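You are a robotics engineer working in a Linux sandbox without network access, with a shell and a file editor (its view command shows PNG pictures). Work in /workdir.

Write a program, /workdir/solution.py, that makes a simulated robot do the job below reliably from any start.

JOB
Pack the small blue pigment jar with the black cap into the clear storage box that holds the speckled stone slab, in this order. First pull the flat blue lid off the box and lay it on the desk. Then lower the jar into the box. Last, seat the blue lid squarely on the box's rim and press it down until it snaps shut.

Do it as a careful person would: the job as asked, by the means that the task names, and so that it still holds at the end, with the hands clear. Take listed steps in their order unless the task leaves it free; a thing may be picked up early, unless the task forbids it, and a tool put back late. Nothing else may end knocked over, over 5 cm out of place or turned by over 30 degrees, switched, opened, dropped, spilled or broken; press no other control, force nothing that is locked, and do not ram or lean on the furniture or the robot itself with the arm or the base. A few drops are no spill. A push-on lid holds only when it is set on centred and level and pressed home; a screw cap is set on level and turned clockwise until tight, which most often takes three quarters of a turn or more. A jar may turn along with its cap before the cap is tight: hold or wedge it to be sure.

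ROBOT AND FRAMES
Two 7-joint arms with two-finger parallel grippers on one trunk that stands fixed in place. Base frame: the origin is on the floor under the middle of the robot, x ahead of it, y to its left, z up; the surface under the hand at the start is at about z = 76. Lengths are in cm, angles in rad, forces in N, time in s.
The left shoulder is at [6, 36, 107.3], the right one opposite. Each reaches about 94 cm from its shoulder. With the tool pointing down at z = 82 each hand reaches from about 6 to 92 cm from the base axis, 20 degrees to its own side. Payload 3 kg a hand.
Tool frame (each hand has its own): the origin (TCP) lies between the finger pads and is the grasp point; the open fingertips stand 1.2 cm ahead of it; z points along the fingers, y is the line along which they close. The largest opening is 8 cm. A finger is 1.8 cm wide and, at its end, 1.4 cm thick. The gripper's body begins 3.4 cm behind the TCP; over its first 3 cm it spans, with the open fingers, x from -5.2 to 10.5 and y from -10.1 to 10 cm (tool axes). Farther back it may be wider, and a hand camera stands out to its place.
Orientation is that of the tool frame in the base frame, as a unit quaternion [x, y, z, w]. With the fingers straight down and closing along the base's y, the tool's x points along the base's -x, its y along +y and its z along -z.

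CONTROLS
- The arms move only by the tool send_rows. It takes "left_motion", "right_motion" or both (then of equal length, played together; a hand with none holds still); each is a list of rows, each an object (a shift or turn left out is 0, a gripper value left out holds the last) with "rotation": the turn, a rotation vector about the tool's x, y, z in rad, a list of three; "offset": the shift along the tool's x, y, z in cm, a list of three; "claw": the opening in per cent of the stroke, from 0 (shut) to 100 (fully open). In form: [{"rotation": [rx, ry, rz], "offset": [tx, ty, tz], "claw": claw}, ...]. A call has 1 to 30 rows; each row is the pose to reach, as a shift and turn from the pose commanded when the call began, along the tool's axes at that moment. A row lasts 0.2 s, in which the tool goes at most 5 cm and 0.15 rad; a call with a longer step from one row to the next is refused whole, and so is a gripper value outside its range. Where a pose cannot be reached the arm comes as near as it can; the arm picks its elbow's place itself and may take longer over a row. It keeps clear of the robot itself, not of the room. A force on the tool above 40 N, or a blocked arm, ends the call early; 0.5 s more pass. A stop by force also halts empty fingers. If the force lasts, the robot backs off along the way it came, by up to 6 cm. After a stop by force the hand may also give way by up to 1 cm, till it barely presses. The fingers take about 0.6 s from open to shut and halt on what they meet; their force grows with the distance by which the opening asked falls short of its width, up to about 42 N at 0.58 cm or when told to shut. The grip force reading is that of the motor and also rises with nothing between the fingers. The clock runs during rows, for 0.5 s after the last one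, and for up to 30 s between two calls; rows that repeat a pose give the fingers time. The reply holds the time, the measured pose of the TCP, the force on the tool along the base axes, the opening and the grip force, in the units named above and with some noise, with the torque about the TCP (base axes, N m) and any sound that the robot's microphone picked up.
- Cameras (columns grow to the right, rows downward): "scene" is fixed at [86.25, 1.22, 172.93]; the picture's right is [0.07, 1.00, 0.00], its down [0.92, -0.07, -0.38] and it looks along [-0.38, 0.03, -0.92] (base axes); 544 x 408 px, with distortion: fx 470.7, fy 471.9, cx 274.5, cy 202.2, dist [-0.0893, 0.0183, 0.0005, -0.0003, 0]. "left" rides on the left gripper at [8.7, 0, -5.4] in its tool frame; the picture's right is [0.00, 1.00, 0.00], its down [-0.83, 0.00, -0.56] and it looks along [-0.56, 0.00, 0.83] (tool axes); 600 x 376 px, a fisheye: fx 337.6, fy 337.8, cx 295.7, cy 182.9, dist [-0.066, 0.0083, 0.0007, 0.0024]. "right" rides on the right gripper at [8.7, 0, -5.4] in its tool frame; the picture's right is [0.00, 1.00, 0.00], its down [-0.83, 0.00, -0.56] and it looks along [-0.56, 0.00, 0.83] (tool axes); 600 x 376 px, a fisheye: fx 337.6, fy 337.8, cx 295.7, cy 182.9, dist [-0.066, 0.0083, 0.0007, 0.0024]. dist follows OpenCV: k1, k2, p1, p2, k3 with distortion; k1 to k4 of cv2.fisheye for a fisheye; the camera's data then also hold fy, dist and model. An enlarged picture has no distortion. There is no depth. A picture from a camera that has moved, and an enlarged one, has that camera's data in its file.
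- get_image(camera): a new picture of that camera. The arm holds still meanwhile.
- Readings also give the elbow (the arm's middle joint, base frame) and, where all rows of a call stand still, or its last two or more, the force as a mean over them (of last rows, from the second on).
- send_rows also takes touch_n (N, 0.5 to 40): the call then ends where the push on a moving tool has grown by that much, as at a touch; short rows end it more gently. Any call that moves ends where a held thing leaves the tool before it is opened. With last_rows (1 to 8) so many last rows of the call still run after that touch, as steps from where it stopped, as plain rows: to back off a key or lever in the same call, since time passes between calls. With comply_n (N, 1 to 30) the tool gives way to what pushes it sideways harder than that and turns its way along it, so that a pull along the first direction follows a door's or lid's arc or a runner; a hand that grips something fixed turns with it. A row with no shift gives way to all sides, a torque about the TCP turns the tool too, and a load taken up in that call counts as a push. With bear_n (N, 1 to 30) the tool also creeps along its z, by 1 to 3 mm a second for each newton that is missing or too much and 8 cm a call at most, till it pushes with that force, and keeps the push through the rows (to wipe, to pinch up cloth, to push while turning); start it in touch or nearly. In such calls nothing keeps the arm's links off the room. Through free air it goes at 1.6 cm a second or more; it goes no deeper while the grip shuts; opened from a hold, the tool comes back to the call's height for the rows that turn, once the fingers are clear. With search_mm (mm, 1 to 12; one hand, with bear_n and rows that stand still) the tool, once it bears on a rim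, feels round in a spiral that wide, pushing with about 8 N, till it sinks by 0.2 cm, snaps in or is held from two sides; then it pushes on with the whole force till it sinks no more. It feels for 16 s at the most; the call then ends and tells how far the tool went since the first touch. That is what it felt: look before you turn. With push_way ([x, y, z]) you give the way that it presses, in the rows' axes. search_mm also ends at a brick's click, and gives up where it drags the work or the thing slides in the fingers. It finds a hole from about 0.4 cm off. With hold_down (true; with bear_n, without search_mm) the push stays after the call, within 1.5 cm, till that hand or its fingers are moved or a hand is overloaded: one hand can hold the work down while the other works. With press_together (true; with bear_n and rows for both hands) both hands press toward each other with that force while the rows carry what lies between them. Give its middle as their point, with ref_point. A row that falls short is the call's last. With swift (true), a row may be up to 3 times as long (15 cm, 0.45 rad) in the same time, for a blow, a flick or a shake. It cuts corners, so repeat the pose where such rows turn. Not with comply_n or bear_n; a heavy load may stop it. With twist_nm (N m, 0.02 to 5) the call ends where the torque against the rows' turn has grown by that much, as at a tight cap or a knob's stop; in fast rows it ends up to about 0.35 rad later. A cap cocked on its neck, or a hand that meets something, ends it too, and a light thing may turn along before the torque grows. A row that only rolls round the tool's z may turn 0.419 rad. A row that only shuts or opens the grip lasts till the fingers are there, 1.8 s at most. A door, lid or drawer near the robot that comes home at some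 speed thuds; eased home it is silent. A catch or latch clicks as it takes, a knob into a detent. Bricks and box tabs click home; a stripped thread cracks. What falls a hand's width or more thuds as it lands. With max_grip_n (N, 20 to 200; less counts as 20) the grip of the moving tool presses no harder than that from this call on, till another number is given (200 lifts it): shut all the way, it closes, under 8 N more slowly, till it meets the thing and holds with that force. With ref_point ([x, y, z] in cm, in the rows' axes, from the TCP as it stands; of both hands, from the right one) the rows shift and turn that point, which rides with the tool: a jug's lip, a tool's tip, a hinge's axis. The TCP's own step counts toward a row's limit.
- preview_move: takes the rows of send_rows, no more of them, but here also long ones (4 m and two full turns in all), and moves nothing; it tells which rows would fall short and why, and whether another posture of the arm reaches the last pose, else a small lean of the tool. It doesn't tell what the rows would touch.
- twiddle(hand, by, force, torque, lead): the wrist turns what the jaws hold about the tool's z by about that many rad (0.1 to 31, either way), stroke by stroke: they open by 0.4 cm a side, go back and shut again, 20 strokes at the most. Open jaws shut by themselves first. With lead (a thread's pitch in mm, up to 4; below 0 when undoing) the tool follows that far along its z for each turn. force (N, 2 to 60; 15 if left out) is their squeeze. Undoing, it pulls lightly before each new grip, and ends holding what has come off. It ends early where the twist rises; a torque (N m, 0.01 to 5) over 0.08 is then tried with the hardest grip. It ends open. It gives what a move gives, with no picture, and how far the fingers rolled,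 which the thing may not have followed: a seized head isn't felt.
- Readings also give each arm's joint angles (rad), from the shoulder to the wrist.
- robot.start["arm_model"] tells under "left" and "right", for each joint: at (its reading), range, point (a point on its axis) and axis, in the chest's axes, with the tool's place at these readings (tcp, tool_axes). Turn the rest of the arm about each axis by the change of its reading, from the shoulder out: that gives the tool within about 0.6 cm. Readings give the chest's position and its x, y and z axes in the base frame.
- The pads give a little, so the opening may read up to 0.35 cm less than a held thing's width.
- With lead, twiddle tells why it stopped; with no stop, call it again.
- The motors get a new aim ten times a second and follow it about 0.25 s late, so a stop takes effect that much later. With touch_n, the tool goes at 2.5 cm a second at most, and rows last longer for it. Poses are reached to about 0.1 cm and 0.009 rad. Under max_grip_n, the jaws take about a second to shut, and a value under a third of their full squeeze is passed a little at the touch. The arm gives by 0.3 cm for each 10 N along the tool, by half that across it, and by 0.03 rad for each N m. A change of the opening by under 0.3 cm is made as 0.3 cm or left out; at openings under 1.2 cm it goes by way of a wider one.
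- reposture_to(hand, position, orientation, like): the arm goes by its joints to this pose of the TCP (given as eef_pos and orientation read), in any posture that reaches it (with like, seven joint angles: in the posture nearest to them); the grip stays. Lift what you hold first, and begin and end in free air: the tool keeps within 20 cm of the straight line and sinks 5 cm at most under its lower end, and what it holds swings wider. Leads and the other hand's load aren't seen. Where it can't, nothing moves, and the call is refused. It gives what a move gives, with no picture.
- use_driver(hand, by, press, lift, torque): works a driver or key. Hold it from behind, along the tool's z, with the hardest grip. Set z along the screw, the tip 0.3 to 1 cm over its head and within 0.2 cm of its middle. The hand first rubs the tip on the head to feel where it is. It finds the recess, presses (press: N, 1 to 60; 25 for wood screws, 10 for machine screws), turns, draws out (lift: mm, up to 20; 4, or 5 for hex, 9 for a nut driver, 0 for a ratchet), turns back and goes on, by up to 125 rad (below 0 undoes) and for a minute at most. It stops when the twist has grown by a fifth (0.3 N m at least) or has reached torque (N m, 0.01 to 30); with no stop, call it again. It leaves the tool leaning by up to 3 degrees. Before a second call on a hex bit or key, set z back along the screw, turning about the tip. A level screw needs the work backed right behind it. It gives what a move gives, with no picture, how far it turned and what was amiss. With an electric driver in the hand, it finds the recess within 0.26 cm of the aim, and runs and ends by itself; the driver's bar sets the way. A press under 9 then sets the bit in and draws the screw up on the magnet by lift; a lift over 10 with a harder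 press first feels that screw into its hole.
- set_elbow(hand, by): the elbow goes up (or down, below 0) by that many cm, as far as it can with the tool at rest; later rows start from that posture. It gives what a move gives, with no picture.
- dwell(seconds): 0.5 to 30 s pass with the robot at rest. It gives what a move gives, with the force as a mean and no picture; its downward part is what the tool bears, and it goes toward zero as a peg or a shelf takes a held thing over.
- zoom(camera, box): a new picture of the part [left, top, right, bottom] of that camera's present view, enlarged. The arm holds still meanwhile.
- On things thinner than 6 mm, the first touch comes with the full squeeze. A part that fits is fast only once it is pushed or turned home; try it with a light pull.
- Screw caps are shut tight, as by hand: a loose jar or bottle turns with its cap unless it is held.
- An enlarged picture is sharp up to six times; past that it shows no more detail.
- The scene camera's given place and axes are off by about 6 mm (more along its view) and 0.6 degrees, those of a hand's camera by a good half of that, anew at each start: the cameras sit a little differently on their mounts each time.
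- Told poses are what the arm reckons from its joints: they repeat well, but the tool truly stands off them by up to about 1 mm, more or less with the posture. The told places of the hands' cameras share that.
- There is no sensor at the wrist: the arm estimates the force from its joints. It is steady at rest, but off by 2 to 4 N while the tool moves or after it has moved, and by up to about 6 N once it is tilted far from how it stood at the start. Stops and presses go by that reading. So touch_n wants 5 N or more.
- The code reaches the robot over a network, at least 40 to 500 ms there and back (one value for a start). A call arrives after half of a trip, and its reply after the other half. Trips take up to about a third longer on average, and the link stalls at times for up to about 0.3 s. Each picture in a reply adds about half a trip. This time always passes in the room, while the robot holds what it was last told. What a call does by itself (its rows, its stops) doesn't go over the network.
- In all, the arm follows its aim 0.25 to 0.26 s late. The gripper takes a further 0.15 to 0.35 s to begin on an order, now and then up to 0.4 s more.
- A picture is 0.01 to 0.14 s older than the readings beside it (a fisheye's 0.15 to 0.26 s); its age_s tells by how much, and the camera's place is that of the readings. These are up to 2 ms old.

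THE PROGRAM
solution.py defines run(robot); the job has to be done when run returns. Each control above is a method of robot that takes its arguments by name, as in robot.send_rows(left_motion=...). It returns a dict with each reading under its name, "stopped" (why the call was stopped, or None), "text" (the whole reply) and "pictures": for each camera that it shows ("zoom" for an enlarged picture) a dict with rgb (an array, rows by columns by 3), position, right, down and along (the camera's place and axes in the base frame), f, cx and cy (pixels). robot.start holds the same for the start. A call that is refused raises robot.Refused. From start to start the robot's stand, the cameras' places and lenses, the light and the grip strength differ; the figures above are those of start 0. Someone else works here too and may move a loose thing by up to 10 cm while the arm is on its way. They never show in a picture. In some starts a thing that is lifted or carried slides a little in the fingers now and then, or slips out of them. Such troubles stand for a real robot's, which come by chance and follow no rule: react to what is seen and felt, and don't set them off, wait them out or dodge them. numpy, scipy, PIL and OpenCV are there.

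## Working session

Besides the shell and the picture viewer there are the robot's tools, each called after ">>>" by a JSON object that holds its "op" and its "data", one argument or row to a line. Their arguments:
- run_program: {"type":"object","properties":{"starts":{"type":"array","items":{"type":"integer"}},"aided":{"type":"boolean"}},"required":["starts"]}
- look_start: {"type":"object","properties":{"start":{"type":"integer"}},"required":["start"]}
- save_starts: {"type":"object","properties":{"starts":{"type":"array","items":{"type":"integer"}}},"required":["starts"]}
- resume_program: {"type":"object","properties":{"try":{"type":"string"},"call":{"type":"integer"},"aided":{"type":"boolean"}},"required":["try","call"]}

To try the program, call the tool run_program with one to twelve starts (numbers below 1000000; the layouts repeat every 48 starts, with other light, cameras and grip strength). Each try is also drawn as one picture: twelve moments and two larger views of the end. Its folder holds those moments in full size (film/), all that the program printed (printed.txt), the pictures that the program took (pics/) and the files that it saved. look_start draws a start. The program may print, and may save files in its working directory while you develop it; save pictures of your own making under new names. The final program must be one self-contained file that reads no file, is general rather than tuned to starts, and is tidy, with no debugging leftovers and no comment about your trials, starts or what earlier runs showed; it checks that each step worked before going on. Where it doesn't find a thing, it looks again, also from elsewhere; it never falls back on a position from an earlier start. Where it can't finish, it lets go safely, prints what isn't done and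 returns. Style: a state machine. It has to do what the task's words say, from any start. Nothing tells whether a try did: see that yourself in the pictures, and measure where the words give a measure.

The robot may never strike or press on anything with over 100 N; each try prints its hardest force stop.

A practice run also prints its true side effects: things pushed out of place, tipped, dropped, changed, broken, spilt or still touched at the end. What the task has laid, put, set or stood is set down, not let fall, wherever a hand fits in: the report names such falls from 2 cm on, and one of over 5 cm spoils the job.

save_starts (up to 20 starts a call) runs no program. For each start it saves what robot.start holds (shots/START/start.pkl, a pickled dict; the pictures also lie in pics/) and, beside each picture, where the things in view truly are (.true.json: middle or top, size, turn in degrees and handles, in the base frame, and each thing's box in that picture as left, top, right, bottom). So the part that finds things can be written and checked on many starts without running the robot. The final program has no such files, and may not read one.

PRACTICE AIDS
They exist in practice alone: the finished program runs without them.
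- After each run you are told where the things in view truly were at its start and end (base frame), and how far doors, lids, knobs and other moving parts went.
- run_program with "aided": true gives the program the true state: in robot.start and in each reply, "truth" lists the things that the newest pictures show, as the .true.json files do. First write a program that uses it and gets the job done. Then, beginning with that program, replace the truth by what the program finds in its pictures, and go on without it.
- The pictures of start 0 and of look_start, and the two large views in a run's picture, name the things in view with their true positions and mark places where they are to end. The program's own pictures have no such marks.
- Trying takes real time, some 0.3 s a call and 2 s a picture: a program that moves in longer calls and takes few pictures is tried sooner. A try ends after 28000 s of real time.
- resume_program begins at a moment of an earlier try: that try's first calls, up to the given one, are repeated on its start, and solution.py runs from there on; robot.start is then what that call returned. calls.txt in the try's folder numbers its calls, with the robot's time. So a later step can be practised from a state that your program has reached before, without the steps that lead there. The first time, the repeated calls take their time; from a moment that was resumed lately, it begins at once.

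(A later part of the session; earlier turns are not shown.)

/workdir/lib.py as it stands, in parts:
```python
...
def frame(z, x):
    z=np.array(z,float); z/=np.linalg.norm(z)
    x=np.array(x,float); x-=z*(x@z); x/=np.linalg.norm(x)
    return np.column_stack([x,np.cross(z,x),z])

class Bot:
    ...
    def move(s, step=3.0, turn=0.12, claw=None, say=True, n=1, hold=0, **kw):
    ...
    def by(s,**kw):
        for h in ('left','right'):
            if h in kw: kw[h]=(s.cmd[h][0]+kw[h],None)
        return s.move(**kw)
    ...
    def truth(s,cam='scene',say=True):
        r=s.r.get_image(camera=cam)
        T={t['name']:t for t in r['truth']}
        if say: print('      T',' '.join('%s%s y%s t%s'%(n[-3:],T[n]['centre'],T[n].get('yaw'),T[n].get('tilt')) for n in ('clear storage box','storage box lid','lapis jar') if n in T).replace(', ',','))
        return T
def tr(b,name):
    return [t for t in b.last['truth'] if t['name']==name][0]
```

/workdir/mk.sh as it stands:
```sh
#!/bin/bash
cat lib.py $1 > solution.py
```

>>> {"op": "run_program", "data": {
  "starts": [0],
  "aided": true
}}

```text
start 0: the program ran to its end; ended at 27 s after 33 calls; force stops 0; side effects: lidded box/cap is still touched; picture: runs/006_start0/film.png
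truly, at the start (base frame, cm): clear storage box middle [65.0, 0.0, 81.6], turned -90.0 degrees; lapis jar middle [68.0, 25.0, 79.7], turned -90.0 degrees; storage box lid middle [65.0, 0.0, 87.9], turned -90.0 degrees; ink slab middle [65.0, 0.0, 77.0], turned 0.0 degrees
truly, at the end (base frame, cm): clear storage box middle [65.0, 0.8, 82.4], turned -91.0 degrees; lapis jar middle [68.0, 25.0, 79.7], turned -90.0 degrees; storage box lid middle [65.0, 1.4, 88.7], turned -91.0 degrees; ink slab middle [65.0, 0.4, 77.8], turned -1.0 degrees; leaflet middle [83.2, -4.0, 76.0], its own corners [[78.0, 3.5, 76.0], [77.9, -11.5, 76.0], [88.4, -11.5, 76.0], [88.4, 3.5, 76.0]], 100% lying open; padded envelope middle [83.4, -22.0, 76.4], turned -87.0 degrees; certificate middle [83.2, 13.0, 76.0], turned -92.0 degrees; ink pad middle [83.0, -37.0, 76.7], turned -90.0 degrees; hole punch lever middle [99.6, 3.0, 82.6], turned to -0.0 degrees (shut 0.0, open 20.0); hole punch middle [99.3, 3.0, 78.5], turned -90.0 degrees; desk card drawer middle [74.1, -38.6, 65.0], slid to 0.0 (shut 0.0, open 36.0); tare key middle [92.3, 16.5, 78.9], slid to -0.0 (shut 0.0, open 0.3); seal embosser lever middle [104.0, -15.5, 88.5], turned to -0.0 degrees (shut 0.0, open 20.0); seal embosser middle [104.0, -15.5, 80.9], turned -90.0 degrees; rubber stamp middle [81.0, -48.0, 79.7], turned -90.0 degrees; desk stamp drawer middle [74.1, 26.6, 65.0], slid to 0.0 (shut 0.0, open 36.0)
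truly, parts that move: desk card drawer slides from 0 (shut) to 360 (open) mm: 0 at the start, 0 to 0 on the way, 0 at the end; seal embosser lever turns from 0 (shut) to 20 (open) degrees: -0 at the start, -0 to -0 on the way, -0 at the end; hole punch lever turns from 0 (shut) to 20 (open) degrees: -0 at the start, -0 to -0 on the way, -0 at the end; tare key slides from 0 (shut) to 3 (open) mm: -0 at the start, -0 to -0 on the way, -0 at the end; desk stamp drawer slides from 0 (shut) to 360 (open) mm: 0 at the start, 0 to 0 on the way, 0 at the end
.9] M[0.1,-0.11,-0.12] g7.99 R [65.01,-9.08,86.12] F[-0.6,-1.8,-4.9] M[0.75,0.02,0.0] g7.99
      T box[65.0,0.9,81.6] y-90.0 t0 lid[65.0,0.9,87.9] y-90.0 t0 jar[68.0,25.0,79.7] y-90.0 t0
t16.7  L [54.96,29.57,118.95] F[-1.9,0.3,0.9] M[0.1,-0.1,-0.12] g7.99 R [65.02,-9.07,86.29] F[-0.9,-0.9,-4.9] M[0.74,0.05,0.11] g7.99
      T box[65.0,0.9,81.6] y-90.0 t0 lid[65.0,0.9,87.9] y-90.0 t0 jar[68.0,25.0,79.7] y-90.0 t0
t17.8  L [54.97,29.57,118.94] F[-1.8,0.3,0.8] M[0.1,-0.09,-0.12] g7.99 R [65.03,-9.08,86.38] F[-0.6,-2.8,-9.0] M[0.75,0.17,0.17] g7.99
      T box[65.0,0.9,81.6] y-90.0 t0 lid[65.0,0.9,87.9] y-90.0 t0 jar[68.0,25.0,79.7] y-90.0 t0
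t19.0  L [54.97,29.58,118.94] F[-1.9,0.4,1.0] M[0.09,-0.11,-0.12] g7.99 R [65.01,-8.93,86.63] F[-1.0,1.0,-11.5] M[0.65,0.09,-0.11] g7.99
      T box[65.0,0.9,81.7] y-90.0 t1 lid[65.0,1.0,88.1] y-90.0 t1 jar[68.0,25.0,79.7] y-90.0 t0
t20.1  L [54.98,29.57,118.94] F[-1.9,0.3,0.9] M[0.1,-0.09,-0.12] g7.99 R [65.0,-9.03,86.78] F[-1.0,0.7,-11.4] M[0.71,0.08,0.13] g7.99
      T box[65.0,0.8,81.8] y-90.0 t1 lid[65.0,1.0,88.2] y-90.0 t1 jar[68.0,25.0,79.7] y-90.0 t0
t21.3  L [54.98,29.58,118.94] F[-1.8,0.3,0.9] M[0.09,-0.08,-0.12] g7.99 R [64.99,-8.94,87.0] F[-1.3,1.0,-12.0] M[0.76,-0.03,0.09] g7.99
      T box[65.0,0.8,81.9] y-90.0 t2 lid[65.0,1.1,88.2] y-90.0 t2 jar[68.0,25.0,79.7] y-90.0 t0
t22.5  L [54.97,29.57,118.94] F[-1.8,0.3,0.9] M[0.11,-0.09,-0.12] g7.99 R [65.01,-9.07,87.18] F[-0.2,0.2,-11.7] M[0.79,0.15,0.15] g7.99
      T box[65.0,0.8,82.0] y-90.0 t3 lid[65.0,1.1,88.3] y-90.0 t3 jar[68.0,25.0,79.7] y-90.0 t0
t23.6  L [54.97,29.57,118.94] F[-1.9,0.3,0.8] M[0.1,-0.09,-0.12] g7.99 R [64.99,-9.05,87.37] F[-0.8,0.0,-11.6] M[0.68,0.14,0.11] g7.99
      T box[65.0,0.8,82.1] y-90.0 t3 lid[65.0,1.2,88.4] y-90.0 t3 jar[68.0,25.0,79.7] y-90.0 t0
t24.8  L [54.98,29.58,118.94] F[-1.8,0.2,1.0] M[0.12,-0.09,-0.12] g7.99 R [64.99,-8.99,87.56] F[-0.3,1.2,-12.5] M[0.83,0.03,0.04] g7.99
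      T box[65.0,0.9,82.2] y-90.0 t4 lid[65.0,1.3,88.5] y-90.0 t4 jar[68.0,25.0,79.7] y-90.0 t0
t25.9  L [54.98,29.58,118.93] F[-1.8,0.4,1.0] M[0.1,-0.09,-0.12] g7.99 R [64.98,-8.96,87.73] F[-0.8,2.0,-12.7] M[0.72,0.03,0.09] g7.99
      T box[65.0,0.9,82.2] y-90.0 t5 lid[65.0,1.4,88.6] y-90.0 t5 jar[68.0,25.0,79.7] y-90.0 t0
t27.1  L [54.97,29.57,118.94] F[-1.9,0.3,1.0] M[0.12,-0.1,-0.12] g7.99 R [65.0,-8.99,87.98] F[-0.9,1.6,-11.5] M[0.79,0.12,0.23] g7.99
      T box[65.0,0.8,82.4] y-91.0 t5 lid[65.0,1.4,88.7] y-91.0 t6 jar[68.0,25.0,79.7] y-90.0 t0
```

```bash
cd /workdir; head -32 runs/006_start0/printed.txt | cut -c1-330
```

```text
t2.0  L [54.95,29.57,118.94] F[-0.7,-0.1,0.5] M[0.17,0.06,-0.15] g7.99 R [65.04,-21.97,101.92] F[-0.3,-1.0,-2.1] M[0.28,-0.02,-0.02] g7.99
every row is in reach
every row is in reach
t6.1  L [54.97,29.56,118.92] F[-0.5,0.2,2.0] M[0.1,0.04,-0.14] g7.99 R [65.03,-19.98,90.99] F[0.7,-1.3,-3.3] M[0.7,0.11,0.26] g7.99
[-0.154, 0.703, 0.079, 1.866, 1.463, 1.581, 0.576]
t7.3  L [54.95,29.55,118.95] F[-1.8,-1.0,1.0] M[0.22,-0.16,-0.01] g7.99 R [65.03,-13.04,85.71] F[-1.2,-2.0,-3.5] M[0.8,0.01,0.05] g7.99
      T box[65.0,0.0,81.6] y-90.0 t0 lid[65.0,0.0,87.9] y-90.0 t0 jar[68.0,25.0,79.7] y-90.0 t0
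t12.3  L [54.96,29.57,118.95] F[-2.3,0.1,0.8] M[0.15,-0.11,-0.06] g7.99 R [65.02,-9.1,85.73] F[-0.7,-5.0,-3.3] M[0.78,-0.01,0.12] g7.99
      T box[65.0,0.8,81.6] y-90.0 t0 lid[65.0,0.8,87.9] y-90.0 t0 jar[68.0,25.0,79.7] y-90.0 t0
t13.5  L [54.96,29.57,118.95] F[-2.2,0.0,0.8] M[0.15,-0.11,-0.07] g7.99 R [65.02,-9.09,85.73] F[-0.6,-4.7,-3.5] M[0.78,-0.01,0.12] g7.99
t14.3  L [54.95,29.57,118.95] F[-2.2,0.1,0.7] M[0.14,-0.11,-0.07] g7.99 R [65.03,-9.08,85.89] F[-1.1,-3.8,-5.7] M[0.92,0.12,0.16] g7.99
      T box[65.0,0.9,81.6] y-90.0 t0 lid[65.0,0.9,87.9] y-90.0 t0 jar[68.0,25.0,79.7] y-90.0 t0
t15.5  L [54.96,29.57,118.95] F[-2.0,0.3,0.9] M[0.1,-0.11,-0.12] g7.99 R [65.01,-9.08,86.12] F[-0.6,-1.8,-4.9] M[0.75,0.02,0.0] g7.99
      T box[65.0,0.9,81.6] y-90.0 t0 lid[65.0,0.9,87.9] y-90.0 t0 jar[68.0,25.0,79.7] y-90.0 t0
t16.7  L [54.96,29.57,118.95] F[-1.9,0.3,0.9] M[0.1,-0.1,-0.12] g7.99 R [65.02,-9.07,86.29] F[-0.9,-0.9,-4.9] M[0.74,0.05,0.11] g7.99
      T box[65.0,0.9,81.6] y-90.0 t0 lid[65.0,0.9,87.9] y-90.0 t0 jar[68.0,25.0,79.7] y-90.0 t0
t17.8  L [54.97,29.57,118.94] F[-1.8,0.3,0.8] M[0.1,-0.09,-0.12] g7.99 R [65.03,-9.08,86.38] F[-0.6,-2.8,-9.0] M[0.75,0.17,0.17] g7.99
      T box[65.0,0.9,81.6] y-90.0 t0 lid[65.0,0.9,87.9] y-90.0 t0 jar[68.0,25.0,79.7] y-90.0 t0
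t19.0  L [54.97,29.58,118.94] F[-1.9,0.4,1.0] M[0.09,-0.11,-0.12] g7.99 R [65.01,-8.93,86.63] F[-1.0,1.0,-11.5] M[0.65,0.09,-0.11] g7.99
      T box[65.0,0.9,81.7] y-90.0 t1 lid[65.0,1.0,88.1] y-90.0 t1 jar[68.0,25.0,79.7] y-90.0 t0
t20.1  L [54.98,29.57,118.94] F[-1.9,0.3,0.9] M[0.1,-0.09,-0.12] g7.99 R [65.0,-9.03,86.78] F[-1.0,0.7,-11.4] M[0.71,0.08,0.13] g7.99
      T box[65.0,0.8,81.8] y-90.0 t1 lid[65.0,1.0,88.2] y-90.0 t1 jar[68.0,25.0,79.7] y-90.0 t0
t21.3  L [54.98,29.58,118.94] F[-1.8,0.3,0.9] M[0.09,-0.08,-0.12] g7.99 R [64.99,-8.94,87.0] F[-1.3,1.0,-12.0] M[0.76,-0.03,0.09] g7.99
      T box[65.0,0.8,81.9] y-90.0 t2 lid[65.0,1.1,88.2] y-90.0 t2 jar[68.0,25.0,79.7] y-90.0 t0
t22.5  L [54.97,29.57,118.94] F[-1.8,0.3,0.9] M[0.11,-0.09,-0.12] g7.99 R [65.01,-9.07,87.18] F[-0.2,0.2,-11.7] M[0.79,0.15,0.15] g7.99
      T box[65.0,0.8,82.0] y-90.0 t3 lid[65.0,1.1,88.3] y-90.0 t3 jar[68.0,25.0,79.7] y-90.0 t0
t23.6  L [54.97,29.57,118.94] F[-1.9,0.3,0.8] M[0.1,-0.09,-0.12] g7.99 R [64.99,-9.05,87.37] F[-0.8,0.0,-11.6] M[0.68,0.14,0.11] g7.99
      T box[65.0,0.8,82.1] y-90.0 t3 lid[65.0,1.2,88.4] y-90.0 t3 jar[68.0,25.0,79.7] y-90.0 t0
t24.8  L [54.98,29.58,118.94] F[-1.8,0.2,1.0] M[0.12,-0.09,-0.12] g7.99 R [64.99,-8.99,87.56] F[-0.3,1.2,-12.5] M[0.83,0.03,0.04] g7.99
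      T box[65.0,0.9,82.2] y-90.0 t4 lid[65.0,1.3,88.5] y-90.0 t4 jar[68.0,25.0,79.7] y-90.0 t0
t25.9  L [54.98,29.58,118.93] F[-1.8,0.4,1.0] M[0.1,-0.09,-0.12] g7.99 R [64.98,-8.96,87.73] F[-0.8,2.0,-12.7] M[0.72,0.03,0.09] g7.99
      T box[65.0,0.9,82.2] y-90.0 t5 lid[65.0,1.4,88.6] y-90.0 t5 jar[68.0,25.0,79.7] y-90.0 t0
```

View /workdir/runs/006_start0/film.png

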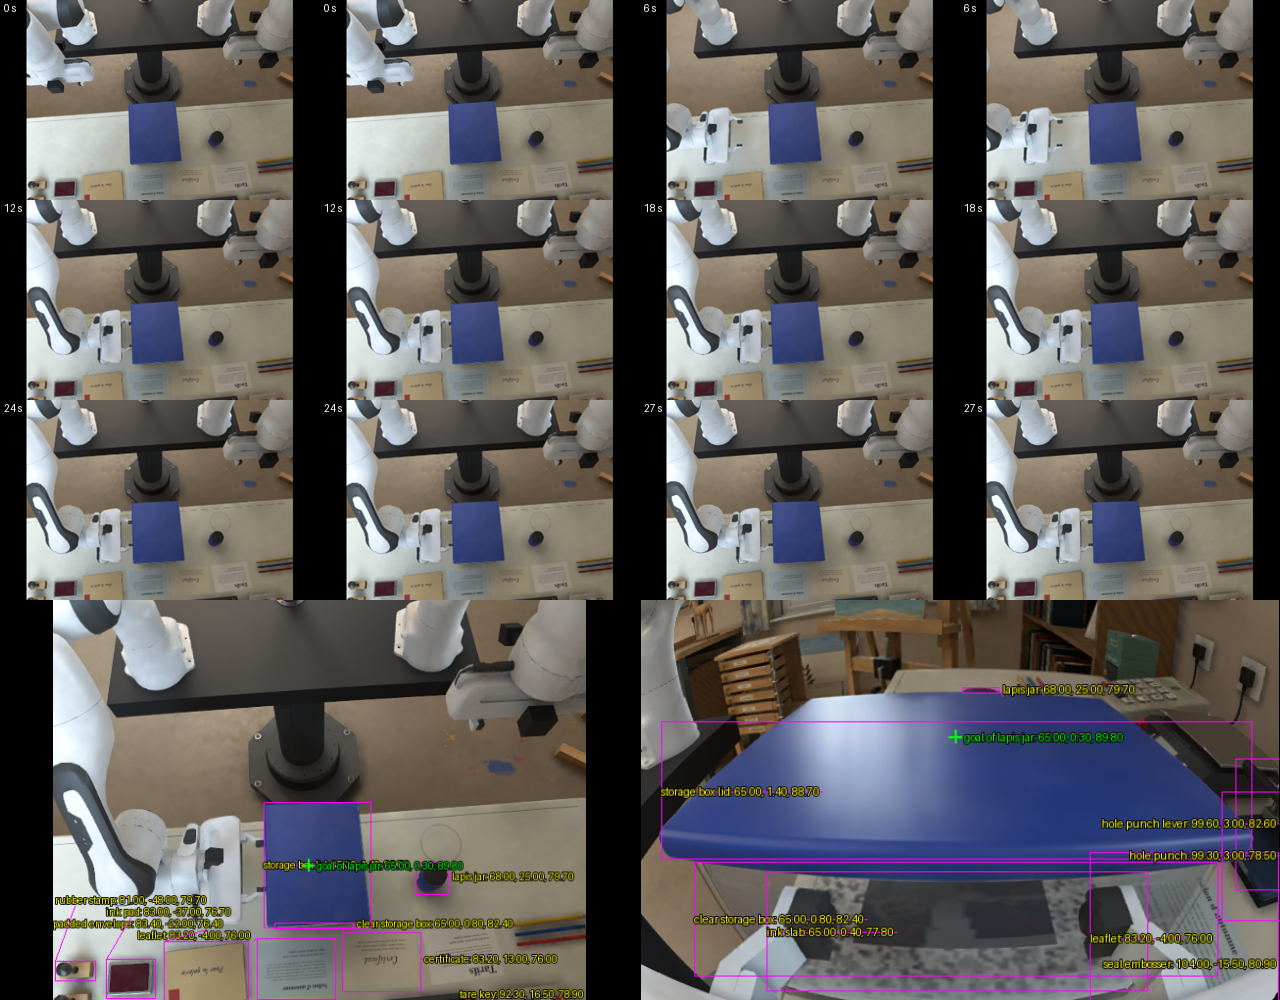

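```bash
cd /workdir; cat > e4.py <<'E'

def run(robot):
    b=Bot(robot)
    c=np.array(tr(b,'storage box lid')['centre'])
    RL=frame([0,0,-1],[0,1,0])
    RR=frame([0,1,0],[0,0,1])
    b.move(right=(c+[0,-22,14],frame([0,0.7,-0.7],[-1,0,0])),left=(c+[0,0,8],RL),claw={'left':100,'right':100})
    b.move(right=(c+[0,-20,3],RR),left=(c+[0,0,2.5],RL))
    b.move(right=(c+[0,-12,-2.0],RR))
    b.move(right=(c+[0,-9.95,-2.0],RR))
    b.move(left=(c+[0,0,1.5],RL),step=0.2)
    b.truth('right')
    for i in range(14):
        b.by(right=[0,0,0.15],left=[0,0,-0.06 if i<10 else 0],hold=2); b.truth('right')
E
./mk.sh e4.py
```

```text
(no output)
```

>>> {"op": "run_program", "data": {
  "starts": [0],
  "aided": true
}}

```text
start 0: the program ran to its end; ended at 33 s after 34 calls; force stops 0; side effects: lidded box is still touched; lidded box/cap is still touched; picture: runs/007_start0/film.png
truly, at the start (base frame, cm): clear storage box middle [65.0, 0.0, 81.6], turned -90.0 degrees; lapis jar middle [68.0, 25.0, 79.7], turned -90.0 degrees; storage box lid middle [65.0, 0.0, 87.9], turned -90.0 degrees; ink slab middle [65.0, 0.0, 77.0], turned 0.0 degrees
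truly, at the end (base frame, cm): clear storage box middle [65.2, -0.4, 82.1], turned -90.0 degrees; lapis jar middle [68.0, 25.0, 79.7], turned -90.0 degrees; storage box lid middle [65.2, 0.0, 88.4], turned -90.0 degrees; ink slab middle [65.2, -0.6, 77.5], turned 0.0 degrees; leaflet middle [83.2, -4.0, 76.0], its own corners [[78.0, 3.5, 76.0], [77.9, -11.5, 76.0], [88.4, -11.5, 76.0], [88.4, 3.5, 76.0]], 100% lying open; padded envelope middle [83.4, -22.0, 76.4], turned -87.0 degrees; certificate middle [83.2, 13.0, 76.0], turned -92.0 degrees; tare key middle [92.3, 16.5, 78.9], slid to -0.0 (shut 0.0, open 0.3); ink pad middle [83.0, -37.0, 76.7], turned -90.0 degrees; hole punch lever middle [99.6, 3.0, 82.6], turned to -0.0 degrees (shut 0.0, open 20.0); hole punch middle [99.3, 3.0, 78.5], turned -90.0 degrees; desk card drawer middle [74.1, -38.6, 65.0], slid to 0.0 (shut 0.0, open 36.0); price list middle [83.2, 30.0, 76.0], its own corners [[77.7, 37.3, 76.0], [78.2, 22.3, 76.0], [88.7, 22.7, 76.0], [88.2, 37.7, 76.0]], 100% lying open; desk stamp drawer middle [74.1, 26.6, 65.0], slid to 0.0 (shut 0.0, open 36.0); seal embosser lever middle [104.0, -15.5, 88.5], turned to -0.0 degrees (shut 0.0, open 20.0); letter scale switch middle [92.1, 28.3, 79.3], slid to 0.0 (shut 0.0, open 1.4)
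truly, parts that move: tare key slides from 0 (shut) to 3 (open) mm: -0 at the start, -0 to -0 on the way, -0 at the end; hole punch lever turns from 0 (shut) to 20 (open) degrees: -0 at the start, -0 to -0 on the way, -0 at the end; desk card drawer slides from 0 (shut) to 360 (open) mm: 0 at the start, 0 to 0 on the way, 0 at the end; seal embosser lever turns from 0 (shut) to 20 (open) degrees: -0 at the start, -0 to -0 on the way, -0 at the end; desk stamp drawer slides from 0 (shut) to 360 (open) mm: 0 at the start, 0 to 0 on the way, 0 at the end; letter scale switch slides from 0 (shut) to 14 (open) mm: 0 at the start, 0 to 0 on the way, 0 at the end
16,-0.07] g7.99 R [64.96,-9.91,86.38] F[0.8,-0.3,-9.8] M[0.75,0.1,-0.06] g7.99
      T box[65.0,0.1,81.6] y-90.0 t0 lid[65.0,0.1,87.9] y-90.0 t0 jar[68.0,25.0,79.7] y-90.0 t0
t19.0  L [65.06,0.01,89.88] F[-3.7,3.5,14.7] M[-0.04,0.2,-0.11] g7.99 R [64.96,-9.92,86.39] F[1.9,0.4,-15.9] M[0.68,0.08,-0.05] g7.99
      T box[65.0,0.1,81.6] y-90.0 t0 lid[65.0,0.1,87.9] y-90.0 t0 jar[68.0,25.0,79.7] y-90.0 t0
t20.6  L [65.06,-0.01,89.88] F[-3.9,3.6,16.4] M[0.03,0.33,-0.13] g7.99 R [64.94,-9.94,86.39] F[2.1,0.5,-18.4] M[0.67,0.03,-0.12] g7.99
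      T box[65.0,0.0,81.6] y-90.0 t0 lid[65.0,0.0,87.9] y-90.0 t0 jar[68.0,25.0,79.7] y-90.0 t0
t22.1  L [65.02,-0.04,89.87] F[-4.2,3.1,16.6] M[0.01,0.32,-0.15] g7.99 R [64.93,-9.96,86.4] F[2.1,0.7,-20.6] M[0.67,0.02,-0.15] g7.99
      T box[65.0,0.0,81.6] y-90.0 t0 lid[65.0,0.0,88.0] y-90.0 t0 jar[68.0,25.0,79.7] y-90.0 t0
t23.7  L [65.09,-0.05,89.98] F[-5.5,3.5,20.6] M[-0.12,0.32,-0.04] g7.99 R [64.99,-10.0,86.61] F[3.1,0.3,-23.6] M[0.67,-0.06,0.01] g7.99
      T box[65.1,-0.1,81.7] y-90.0 t1 lid[65.1,0.0,88.0] y-90.0 t1 jar[68.0,25.0,79.7] y-90.0 t0
t25.2  L [65.09,-0.02,90.01] F[-5.8,4.3,21.1] M[-0.13,0.34,-0.05] g7.99 R [64.99,-9.99,86.66] F[2.7,0.3,-24.7] M[0.69,-0.07,-0.03] g7.99
      T box[65.1,-0.1,81.7] y-90.0 t1 lid[65.1,0.0,88.1] y-90.0 t1 jar[68.0,25.0,79.7] y-90.0 t0
t26.8  L [65.14,-0.09,90.1] F[-5.2,2.3,24.7] M[0.02,0.54,-0.13] g7.99 R [64.99,-10.06,86.81] F[3.3,0.1,-26.1] M[0.69,0.04,-0.02] g7.99
      T box[65.1,-0.2,81.8] y-90.0 t1 lid[65.1,-0.1,88.1] y-90.0 t1 jar[68.0,25.0,79.7] y-90.0 t0
t28.4  L [65.15,-0.06,90.13] F[-5.3,3.1,25.5] M[0.03,0.57,-0.11] g7.99 R [65.0,-10.05,86.88] F[3.7,1.0,-27.9] M[0.59,-0.04,0.05] g7.99
      T box[65.1,-0.2,81.8] y-90.0 t2 lid[65.1,0.0,88.2] y-90.0 t2 jar[68.0,25.0,79.7] y-90.0 t0
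t29.9  L [65.17,-0.1,90.18] F[-5.0,3.6,26.3] M[-0.11,0.54,-0.22] g7.99 R [65.01,-10.06,87.01] F[3.6,0.4,-27.3] M[0.65,-0.07,0.09] g7.99
      T box[65.1,-0.3,81.9] y-90.0 t2 lid[65.1,-0.1,88.2] y-90.0 t2 jar[68.0,25.0,79.7] y-90.0 t0
t31.5  L [65.14,-0.09,90.25] F[-7.0,3.1,27.0] M[0.01,0.39,-0.34] g7.99 R [64.98,-10.09,87.13] F[3.4,-0.4,-27.0] M[0.49,-0.15,0.0] g7.99
      T box[65.1,-0.4,82.0] y-90.0 t2 lid[65.1,-0.1,88.3] y-90.0 t3 jar[68.0,25.0,79.7] y-90.0 t0
t33.0  L [65.26,0.03,90.39] F[-6.7,6.4,29.5] M[-0.19,0.42,-0.21] g7.99 R [64.98,-10.02,87.39] F[1.9,-1.1,-30.2] M[0.44,-0.03,0.05] g7.99
      T box[65.2,-0.4,82.1] y-90.0 t3 lid[65.2,0.0,88.4] y-90.0 t3 jar[68.0,25.0,79.7] y-90.0 t0
```

```bash
cd /workdir; cat $(ls -d runs/* | tail -1)/printed.txt | cut -c1-330
```

```text
t3.4  L [65.04,0.07,95.91] F[-1.1,0.3,1.2] M[0.0,-0.02,-0.11] g7.99 R [65.03,-22.02,101.91] F[0.6,-0.9,-1.7] M[0.43,-0.01,0.21] g7.99
t7.1  L [64.98,0.04,90.4] F[-0.8,0.5,1.6] M[0.1,0.02,-0.18] g7.99 R [64.96,-19.93,90.89] F[0.4,-0.6,-3.3] M[0.65,0.09,0.41] g7.99
t8.6  L [64.97,0.05,90.4] F[-0.5,-0.8,2.3] M[0.2,-0.11,-0.08] g7.99 R [65.02,-12.06,85.87] F[-0.6,-0.7,-2.7] M[0.61,0.17,0.14] g7.99
t9.5  L [64.96,-0.0,90.39] F[-0.3,0.7,1.6] M[0.11,0.03,-0.04] g7.99 R [65.04,-9.96,85.88] F[-1.0,-1.4,-3.8] M[0.72,-0.09,-0.02] g7.99
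t11.2  L [65.05,0.02,89.88] F[-4.0,2.7,9.3] M[-0.05,0.11,-0.08] g7.99 R [65.0,-9.91,85.91] F[-1.1,-1.4,-4.0] M[0.79,-0.1,0.11] g7.99
      T box[65.0,0.1,81.6] y-90.0 t0 lid[65.0,0.1,87.9] y-90.0 t0 jar[68.0,25.0,79.7] y-90.0 t0
t12.7  L [65.05,0.02,89.88] F[-4.5,3.2,11.0] M[-0.05,0.14,-0.08] g7.99 R [64.97,-9.91,86.05] F[-1.6,-1.2,-4.2] M[0.83,-0.03,0.06] g7.99
      T box[65.0,0.1,81.6] y-90.0 t0 lid[65.0,0.1,87.9] y-90.0 t0 jar[68.0,25.0,79.7] y-90.0 t0
t14.3  L [65.05,0.02,89.88] F[-4.5,3.2,11.1] M[-0.05,0.13,-0.07] g7.99 R [64.94,-9.9,86.15] F[-1.1,-0.9,-4.5] M[0.85,0.0,-0.05] g7.99
      T box[65.0,0.1,81.6] y-90.0 t0 lid[65.0,0.1,87.9] y-90.0 t0 jar[68.0,25.0,79.7] y-90.0 t0
t15.8  L [65.06,0.01,89.88] F[-5.2,3.7,12.9] M[-0.03,0.16,-0.07] g7.99 R [64.97,-9.9,86.35] F[-1.6,-0.5,-5.0] M[0.78,0.07,-0.04] g7.99
      T box[65.0,0.1,81.6] y-90.0 t0 lid[65.0,0.1,87.9] y-90.0 t0 jar[68.0,25.0,79.7] y-90.0 t0
t17.4  L [65.06,0.01,89.88] F[-5.5,3.9,13.1] M[-0.04,0.16,-0.07] g7.99 R [64.96,-9.91,86.38] F[0.8,-0.3,-9.8] M[0.75,0.1,-0.06] g7.99
      T box[65.0,0.1,81.6] y-90.0 t0 lid[65.0,0.1,87.9] y-90.0 t0 jar[68.0,25.0,79.7] y-90.0 t0
t19.0  L [65.06,0.01,89.88] F[-3.7,3.5,14.7] M[-0.04,0.2,-0.11] g7.99 R [64.96,-9.92,86.39] F[1.9,0.4,-15.9] M[0.68,0.08,-0.05] g7.99
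      T box[65.0,0.1,81.6] y-90.0 t0 lid[65.0,0.1,87.9] y-90.0 t0 jar[68.0,25.0,79.7] y-90.0 t0
t20.6  L [65.06,-0.01,89.88] F[-3.9,3.6,16.4] M[0.03,0.33,-0.13] g7.99 R [64.94,-9.94,86.39] F[2.1,0.5,-18.4] M[0.67,0.03,-0.12] g7.99
      T box[65.0,0.0,81.6] y-90.0 t0 lid[65.0,0.0,87.9] y-90.0 t0 jar[68.0,25.0,79.7] y-90.0 t0
t22.1  L [65.02,-0.04,89.87] F[-4.2,3.1,16.6] M[0.01,0.32,-0.15] g7.99 R [64.93,-9.96,86.4] F[2.1,0.7,-20.6] M[0.67,0.02,-0.15] g7.99
      T box[65.0,0.0,81.6] y-90.0 t0 lid[65.0,0.0,88.0] y-90.0 t0 jar[68.0,25.0,79.7] y-90.0 t0
t23.7  L [65.09,-0.05,89.98] F[-5.5,3.5,20.6] M[-0.12,0.32,-0.04] g7.99 R [64.99,-10.0,86.61] F[3.1,0.3,-23.6] M[0.67,-0.06,0.01] g7.99
      T box[65.1,-0.1,81.7] y-90.0 t1 lid[65.1,0.0,88.0] y-90.0 t1 jar[68.0,25.0,79.7] y-90.0 t0
t25.2  L [65.09,-0.02,90.01] F[-5.8,4.3,21.1] M[-0.13,0.34,-0.05] g7.99 R [64.99,-9.99,86.66] F[2.7,0.3,-24.7] M[0.69,-0.07,-0.03] g7.99
      T box[65.1,-0.1,81.7] y-90.0 t1 lid[65.1,0.0,88.1] y-90.0 t1 jar[68.0,25.0,79.7] y-90.0 t0
t26.8  L [65.14,-0.09,90.1] F[-5.2,2.3,24.7] M[0.02,0.54,-0.13] g7.99 R [64.99,-10.06,86.81] F[3.3,0.1,-26.1] M[0.69,0.04,-0.02] g7.99
      T box[65.1,-0.2,81.8] y-90.0 t1 lid[65.1,-0.1,88.1] y-90.0 t1 jar[68.0,25.0,79.7] y-90.0 t0
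t28.4  L [65.15,-0.06,90.13] F[-5.3,3.1,25.5] M[0.03,0.57,-0.11] g7.99 R [65.0,-10.05,86.88] F[3.7,1.0,-27.9] M[0.59,-0.04,0.05] g7.99
      T box[65.1,-0.2,81.8] y-90.0 t2 lid[65.1,0.0,88.2] y-90.0 t2 jar[68.0,25.0,79.7] y-90.0 t0
t29.9  L [65.17,-0.1,90.18] F[-5.0,3.6,26.3] M[-0.11,0.54,-0.22] g7.99 R [65.01,-10.06,87.01] F[3.6,0.4,-27.3] M[0.65,-0.07,0.09] g7.99
      T box[65.1,-0.3,81.9] y-90.0 t2 lid[65.1,-0.1,88.2] y-90.0 t2 jar[68.0,25.0,79.7] y-90.0 t0
t31.5  L [65.14,-0.09,90.25] F[-7.0,3.1,27.0] M[0.01,0.39,-0.34] g7.99 R [64.98,-10.09,87.13] F[3.4,-0.4,-27.0] M[0.49,-0.15,0.0] g7.99
      T box[65.1,-0.4,82.0] y-90.0 t2 lid[65.1,-0.1,88.3] y-90.0 t3 jar[68.0,25.0,79.7] y-90.0 t0
t33.0  L [65.26,0.03,90.39] F[-6.7,6.4,29.5] M[-0.19,0.42,-0.21] g7.99 R [64.98,-10.02,87.39] F[1.9,-1.1,-30.2] M[0.44,-0.03,0.05] g7.99
      T box[65.2,-0.4,82.1] y-90.0 t3 lid[65.2,0.0,88.4] y-90.0 t3 jar[68.0,25.0,79.7] y-90.0 t0
```

```bash
cd /workdir; cat > e5.py <<'E'

def run(robot):
    b=Bot(robot)
    c=np.array(tr(b,'storage box lid')['centre'])
    RL=frame([0,-1,0],[0,0,1])
    RR=frame([0,1,0],[0,0,1])
    b.move(right=(c+[0,-22,14],frame([0,0.7,-0.7],[-1,0,0])),left=(c+[0,22,14],frame([0,-0.7,-0.7],[-1,0,0])))
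    b.move(right=(c+[0,-15,3],RR),left=(c+[0,15,3],RL))
    b.move(right=(c+[0,-11.5,0],RR),left=(c+[0,11.5,0],RL))
    b.move(right=(c+[0,-11,0],RR),left=(c+[0,11,-1.8],RL))
    b.move(right=(c+[0,-10.5,0],RR),left=(c+[0,9.9,-1.8],RL),hold=2)
    b.truth('right')
    for i in range(5):
        b.by(right=[0,0.12,0],left=[0,-0.12,0],hold=2); b.truth('right')
    for i in range(6):
        b.by(left=[0,0,-0.15],hold=2); b.truth('right')
    for i in range(6):
        b.by(right=[0,0,0.15],hold=2); b.truth('right')
E
./mk.sh e5.py
```

```text
(no output)
```

>>> {"op": "run_program", "data": {
  "starts": [0],
  "aided": true
}}

```text
start 0: the program ran to its end; ended at 38 s after 40 calls; force stops 1, the hardest at 43 N; side effects: lidded box/cap is still touched; lapis jar is still touched; picture: runs/008_start0/film.png
truly, at the start (base frame, cm): clear storage box middle [65.0, 0.0, 81.6], turned -90.0 degrees; lapis jar middle [68.0, 25.0, 79.7], turned -90.0 degrees; storage box lid middle [65.0, 0.0, 87.9], turned -90.0 degrees; ink slab middle [65.0, 0.0, 77.0], turned 0.0 degrees
truly, at the end (base frame, cm): clear storage box middle [65.1, -0.2, 81.6], turned -90.0 degrees; lapis jar middle [68.4, 24.6, 79.7], turned -91.0 degrees; storage box lid middle [65.1, -0.2, 88.0], turned -90.0 degrees; ink slab middle [65.1, -0.2, 77.0], turned 0.0 degrees; certificate middle [83.2, 13.0, 76.0], turned -92.0 degrees; leaflet middle [83.2, -4.0, 76.0], its own corners [[78.0, 3.5, 76.0], [77.9, -11.5, 76.0], [88.4, -11.5, 76.0], [88.4, 3.5, 76.0]], 100% lying open; padded envelope middle [83.4, -22.0, 76.4], turned -87.0 degrees; desk stamp drawer middle [74.1, 26.6, 65.0], slid to 0.0 (shut 0.0, open 36.0); price list middle [83.2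, 30.0, 76.0], its own corners [[77.7, 37.3, 76.0], [78.2, 22.3, 76.0], [88.7, 22.7, 76.0], [88.2, 37.7, 76.0]], 100% lying open; tare key middle [92.3, 16.5, 78.9], slid to -0.0 (shut 0.0, open 0.3); letter scale switch middle [92.1, 28.3, 79.3], slid to 0.0 (shut 0.0, open 1.4); ink pad middle [83.0, -37.0, 76.7], turned -90.0 degrees; hole punch lever middle [99.6, 3.0, 82.6], turned to -0.0 degrees (shut 0.0, open 20.0); hole punch middle [99.3, 3.0, 78.5], turned -90.0 degrees; desk card drawer middle [74.1, -38.6, 65.0], slid to 0.0 (shut 0.0, open 36.0); seal embosser lever middle [104.0, -15.5, 88.5], turned to -0.0 degrees (shut 0.0, open 20.0)
truly, parts that move: letter scale switch slides from 0 (shut) to 14 (open) mm: 0 at the start, 0 to 0 on the way, 0 at the end; tare key slides from 0 (shut) to 3 (open) mm: -0 at the start, -0 to -0 on the way, -0 at the end; desk stamp drawer slides from 0 (shut) to 360 (open) mm: 0 at the start, 0 to 0 on the way, 0 at the end; adder plus key slides from 0 (shut) to 3 (open) mm: -0 at the start, -0 to -0 on the way, -0 at the end; desk card drawer slides from 0 (shut) to 360 (open) mm: 0 at the start, 0 to 0 on the way, 0 at the end; hole punch lever turns from 0 (shut) to 20 (open) degrees: -0 at the start, -0 to -0 on the way, -0 at the end; seal embosser lever turns from 0 (shut) to 20 (open) degrees: -0 at the start, -0 to -0 on the way, -0 at the end
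] y-90.0 t3
t24.0  L [65.21,10.43,86.79] F[-7.5,21.7,30.9] M[2.5,0.39,-0.13] g7.99 R [65.1,-10.66,87.99] F[-0.7,-14.5,-1.0] M[0.83,0.04,0.56] g7.99
      T box[65.1,-0.1,81.6] y-90.0 t0 lid[65.1,-0.1,87.9] y-90.0 t0 jar[68.3,24.4,79.9] y-90.0 t3
t25.4  L [65.35,10.43,86.6] F[2.1,1.1,-2.1] M[-0.22,0.1,-0.07] g7.99 R [65.21,-10.71,87.85] F[-0.1,-1.4,-3.6] M[0.74,0.06,0.19] g7.99
    >> ['stopped in row 2 (left hand): the force on the tool passed its limit at 43 N (the readings are from after the stop); the commanded pose is now the measured one']
      T box[65.1,-0.2,81.6] y-90.0 t0 lid[65.1,-0.2,87.9] y-90.0 t0 jar[68.4,24.6,79.7] y-91.0 t0
t26.9  L [65.35,10.39,86.68] F[1.0,1.3,1.7] M[-0.02,0.22,0.04] g7.99 R [65.21,-10.71,87.86] F[-0.6,-2.8,-3.8] M[0.71,0.05,0.22] g7.99
      T box[65.1,-0.2,81.6] y-90.0 t0 lid[65.1,-0.2,87.9] y-90.0 t0 jar[68.4,24.6,79.7] y-91.0 t0
t28.5  L [65.35,10.43,86.61] F[0.2,1.8,2.9] M[0.15,0.23,0.03] g7.99 R [65.21,-10.71,87.86] F[-0.5,-2.6,-4.0] M[0.72,0.03,0.22] g7.99
      T box[65.1,-0.2,81.6] y-90.0 t0 lid[65.1,-0.2,87.9] y-90.0 t0 jar[68.4,24.6,79.7] y-91.0 t0
t30.1  L [65.36,10.43,86.6] F[0.1,1.7,2.7] M[0.17,0.22,0.03] g7.99 R [65.19,-10.7,88.0] F[-0.5,-3.4,-6.0] M[0.71,-0.03,0.22] g7.99
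      T box[65.1,-0.2,81.6] y-90.0 t0 lid[65.1,-0.2,88.0] y-90.0 t0 jar[68.4,24.6,79.7] y-91.0 t0
t31.6  L [65.36,10.43,86.59] F[0.2,1.8,2.6] M[0.17,0.21,0.05] g7.99 R [65.22,-10.69,88.14] F[-0.5,-3.2,-6.1] M[0.67,0.06,0.27] g7.99
      T box[65.1,-0.2,81.6] y-90.0 t0 lid[65.1,-0.2,88.0] y-90.0 t0 jar[68.4,24.6,79.7] y-91.0 t0
t33.2  L [65.36,10.43,86.58] F[0.4,1.8,2.4] M[0.19,0.19,0.03] g7.99 R [65.21,-10.71,88.32] F[-0.9,-3.2,-6.6] M[0.64,-0.01,0.24] g7.99
      T box[65.1,-0.2,81.6] y-90.0 t0 lid[65.1,-0.2,88.0] y-90.0 t0 jar[68.4,24.6,79.7] y-91.0 t0
t34.7  L [65.36,10.43,86.58] F[0.2,1.8,2.4] M[0.22,0.18,0.08] g7.99 R [65.21,-10.71,88.46] F[-0.9,-3.4,-6.6] M[0.67,0.01,0.29] g7.99
      T box[65.1,-0.2,81.6] y-90.0 t0 lid[65.1,-0.2,88.0] y-90.0 t0 jar[68.4,24.6,79.7] y-91.0 t0
t36.3  L [65.36,10.44,86.57] F[0.8,2.1,2.3] M[0.25,0.16,-0.02] g7.99 R [65.2,-10.69,88.67] F[-0.6,-3.6,-7.2] M[0.83,-0.01,0.25] g7.99
      T box[65.1,-0.2,81.6] y-90.0 t0 lid[65.1,-0.2,88.0] y-90.0 t0 jar[68.4,24.6,79.7] y-91.0 t0
t37.9  L [65.36,10.44,86.57] F[0.7,2.1,2.3] M[0.24,0.17,-0.01] g7.99 R [65.23,-10.68,88.75] F[-0.6,-3.7,-7.3] M[0.85,-0.05,0.35] g7.99
      T box[65.1,-0.2,81.6] y-90.0 t0 lid[65.1,-0.2,88.0] y-90.0 t0 jar[68.4,24.6,79.7] y-91.0 t0
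```

```bash
cd /workdir; cat $(ls -d runs/* | tail -1)/printed.txt | cut -c1-330 | head -30
```

```text
t3.0  L [64.94,22.03,101.96] F[1.2,-0.5,-1.7] M[-0.02,0.27,-0.1] g7.99 R [64.93,-21.92,101.93] F[0.8,-0.9,-2.3] M[0.6,0.12,0.11] g7.99
t7.4  L [64.99,15.07,90.91] F[-0.5,0.7,-2.2] M[-0.19,0.2,0.2] g7.99 R [64.91,-14.99,90.94] F[0.5,-0.9,-2.7] M[0.63,-0.05,0.27] g7.99
t8.6  L [64.93,11.5,87.87] F[0.1,1.0,-2.8] M[-0.33,0.13,0.18] g7.99 R [64.95,-11.46,87.88] F[-0.5,-0.8,-3.0] M[0.7,0.13,0.1] g7.99
t10.3  L [65.12,11.15,86.86] F[-1.8,4.0,16.3] M[2.13,0.13,0.43] g7.99 R [64.95,-10.98,87.89] F[-0.8,-1.0,-3.4] M[0.58,0.02,0.17] g7.99
t11.6  L [65.12,10.52,86.8] F[-5.9,11.4,20.0] M[2.61,0.34,0.47] g7.99 R [65.04,-10.56,87.94] F[-0.8,-4.2,-3.7] M[0.78,0.06,0.45] g7.99
      T box[65.0,-0.1,81.6] y-90.0 t0 lid[65.0,-0.1,87.9] y-90.0 t0 jar[68.0,24.6,79.9] y-89.0 t4
t13.1  L [65.13,10.5,86.8] F[-5.8,12.9,18.9] M[2.5,0.32,0.33] g7.99 R [65.04,-10.56,87.94] F[-0.9,-6.0,-2.0] M[0.79,0.05,0.49] g7.99
      T box[65.0,-0.1,81.6] y-90.0 t0 lid[65.0,-0.1,87.9] y-90.0 t0 jar[68.0,24.6,79.9] y-89.0 t4
t14.7  L [65.13,10.48,86.8] F[-6.1,14.6,18.7] M[2.47,0.29,0.21] g7.99 R [65.04,-10.56,87.94] F[-1.6,-8.0,-1.5] M[0.8,0.07,0.48] g7.99
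      T box[65.0,-0.1,81.6] y-90.0 t0 lid[65.0,-0.1,87.9] y-90.0 t0 jar[68.1,24.6,79.9] y-90.0 t4
t16.2  L [65.15,10.48,86.81] F[-6.4,16.4,19.2] M[2.47,0.28,0.14] g7.99 R [65.08,-10.58,87.94] F[-1.7,-9.8,-1.3] M[0.82,0.09,0.56] g7.99
      T box[65.0,-0.1,81.6] y-90.0 t0 lid[65.0,-0.1,87.9] y-90.0 t0 jar[68.1,24.5,79.9] y-90.0 t4
t17.8  L [65.18,10.46,86.82] F[-6.0,18.3,18.9] M[2.4,0.22,-0.03] g7.99 R [65.07,-10.64,87.98] F[-1.3,-12.6,-1.0] M[0.82,0.04,0.55] g7.99
      T box[65.1,-0.1,81.6] y-90.0 t0 lid[65.1,-0.1,87.9] y-90.0 t0 jar[68.2,24.5,79.9] y-90.0 t3
t19.4  L [65.2,10.45,86.81] F[-7.1,20.2,19.3] M[2.48,0.25,-0.02] g7.99 R [65.08,-10.64,87.98] F[-1.8,-14.5,-0.7] M[0.82,0.01,0.54] g7.99
      T box[65.1,-0.1,81.6] y-90.0 t0 lid[65.1,-0.1,87.9] y-90.0 t0 jar[68.2,24.5,79.9] y-90.0 t3
t20.9  L [65.2,10.44,86.79] F[-5.5,20.4,23.3] M[2.33,0.27,-0.11] g7.99 R [65.1,-10.65,87.98] F[-1.4,-14.6,-0.8] M[0.82,0.01,0.58] g7.99
      T box[65.1,-0.1,81.6] y-90.0 t0 lid[65.1,-0.1,87.9] y-90.0 t0 jar[68.2,24.4,79.9] y-90.0 t3
t22.5  L [65.2,10.44,86.79] F[-6.2,20.9,26.0] M[2.44,0.33,-0.12] g7.99 R [65.1,-10.66,87.98] F[-1.0,-14.5,-0.7] M[0.81,0.03,0.56] g7.99
      T box[65.1,-0.1,81.6] y-90.0 t0 lid[65.1,-0.1,87.9] y-90.0 t0 jar[68.3,24.4,79.9] y-90.0 t3
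t24.0  L [65.21,10.43,86.79] F[-7.5,21.7,30.9] M[2.5,0.39,-0.13] g7.99 R [65.1,-10.66,87.99] F[-0.7,-14.5,-1.0] M[0.83,0.04,0.56] g7.99
      T box[65.1,-0.1,81.6] y-90.0 t0 lid[65.1,-0.1,87.9] y-90.0 t0 jar[68.3,24.4,79.9] y-90.0 t3
t25.4  L [65.35,10.43,86.6] F[2.1,1.1,-2.1] M[-0.22,0.1,-0.07] g7.99 R [65.21,-10.71,87.85] F[-0.1,-1.4,-3.6] M[0.74,0.06,0.19] g7.99
    >> ['stopped in row 2 (left hand): the force on the tool passed its limit at 43 N (the readings are from after the stop); the commanded pose is now the measured one']
      T box[65.1,-0.2,81.6] y-90.0 t0 lid[65.1,-0.2,87.9] y-90.0 t0 jar[68.4,24.6,79.7] y-91.0 t0
t26.9  L [65.35,10.39,86.68] F[1.0,1.3,1.7] M[-0.02,0.22,0.04] g7.99 R [65.21,-10.71,87.86] F[-0.6,-2.8,-3.8] M[0.71,0.05,0.22] g7.99
      T box[65.1,-0.2,81.6] y-90.0 t0 lid[65.1,-0.2,87.9] y-90.0 t0 jar[68.4,24.6,79.7] y-91.0 t0
t28.5  L [65.35,10.43,86.61] F[0.2,1.8,2.9] M[0.15,0.23,0.03] g7.99 R [65.21,-10.71,87.86] F[-0.5,-2.6,-4.0] M[0.72,0.03,0.22] g7.99
      T box[65.1,-0.2,81.6] y-90.0 t0 lid[65.1,-0.2,87.9] y-90.0 t0 jar[68.4,24.6,79.7] y-91.0 t0
t30.1  L [65.36,10.43,86.6] F[0.1,1.7,2.7] M[0.17,0.22,0.03] g7.99 R [65.19,-10.7,88.0] F[-0.5,-3.4,-6.0] M[0.71,-0.03,0.22] g7.99
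```

```bash
cd /workdir; cat > e6.py <<'E'

def run(robot):
    b=Bot(robot)
    c=np.array(tr(b,'storage box lid')['centre'])
    a=np.radians(40)
    RL=frame([0,-np.cos(a),-np.sin(a)],[0,0,1])
    RR=frame([0,np.cos(a),-np.sin(a)],[0,0,1])
    b.move(right=(c+[0,-18,12],frame([0,0.6,-0.7],[-1,0,0])),left=(c+[0,18,12],frame([0,-0.6,-0.7],[-1,0,0])))
    b.move(right=(c+[0,-15,5],RR),left=(c+[0,15,5],RL))
    b.move(right=(c+[0,-12,-1.5],RR),left=(c+[0,12,-1.5],RL))
    b.move(right=(c+[0,-10.5,-1.5],RR),left=(c+[0,10.5,-1.5],RL),hold=2)
    b.truth('right')
    for i in range(5):
        b.by(right=[0,0.12,0],left=[0,-0.12,0],hold=2)
    b.truth('right')
    for i in range(10):
        b.by(left=[0,0,-0.15],right=[0,0,-0.15],hold=2)
    b.truth('right')
    b.by(right=[0,-3,0],left=[0,3,0],hold=2)
E
./mk.sh e6.py
```

```text
(no output)
```

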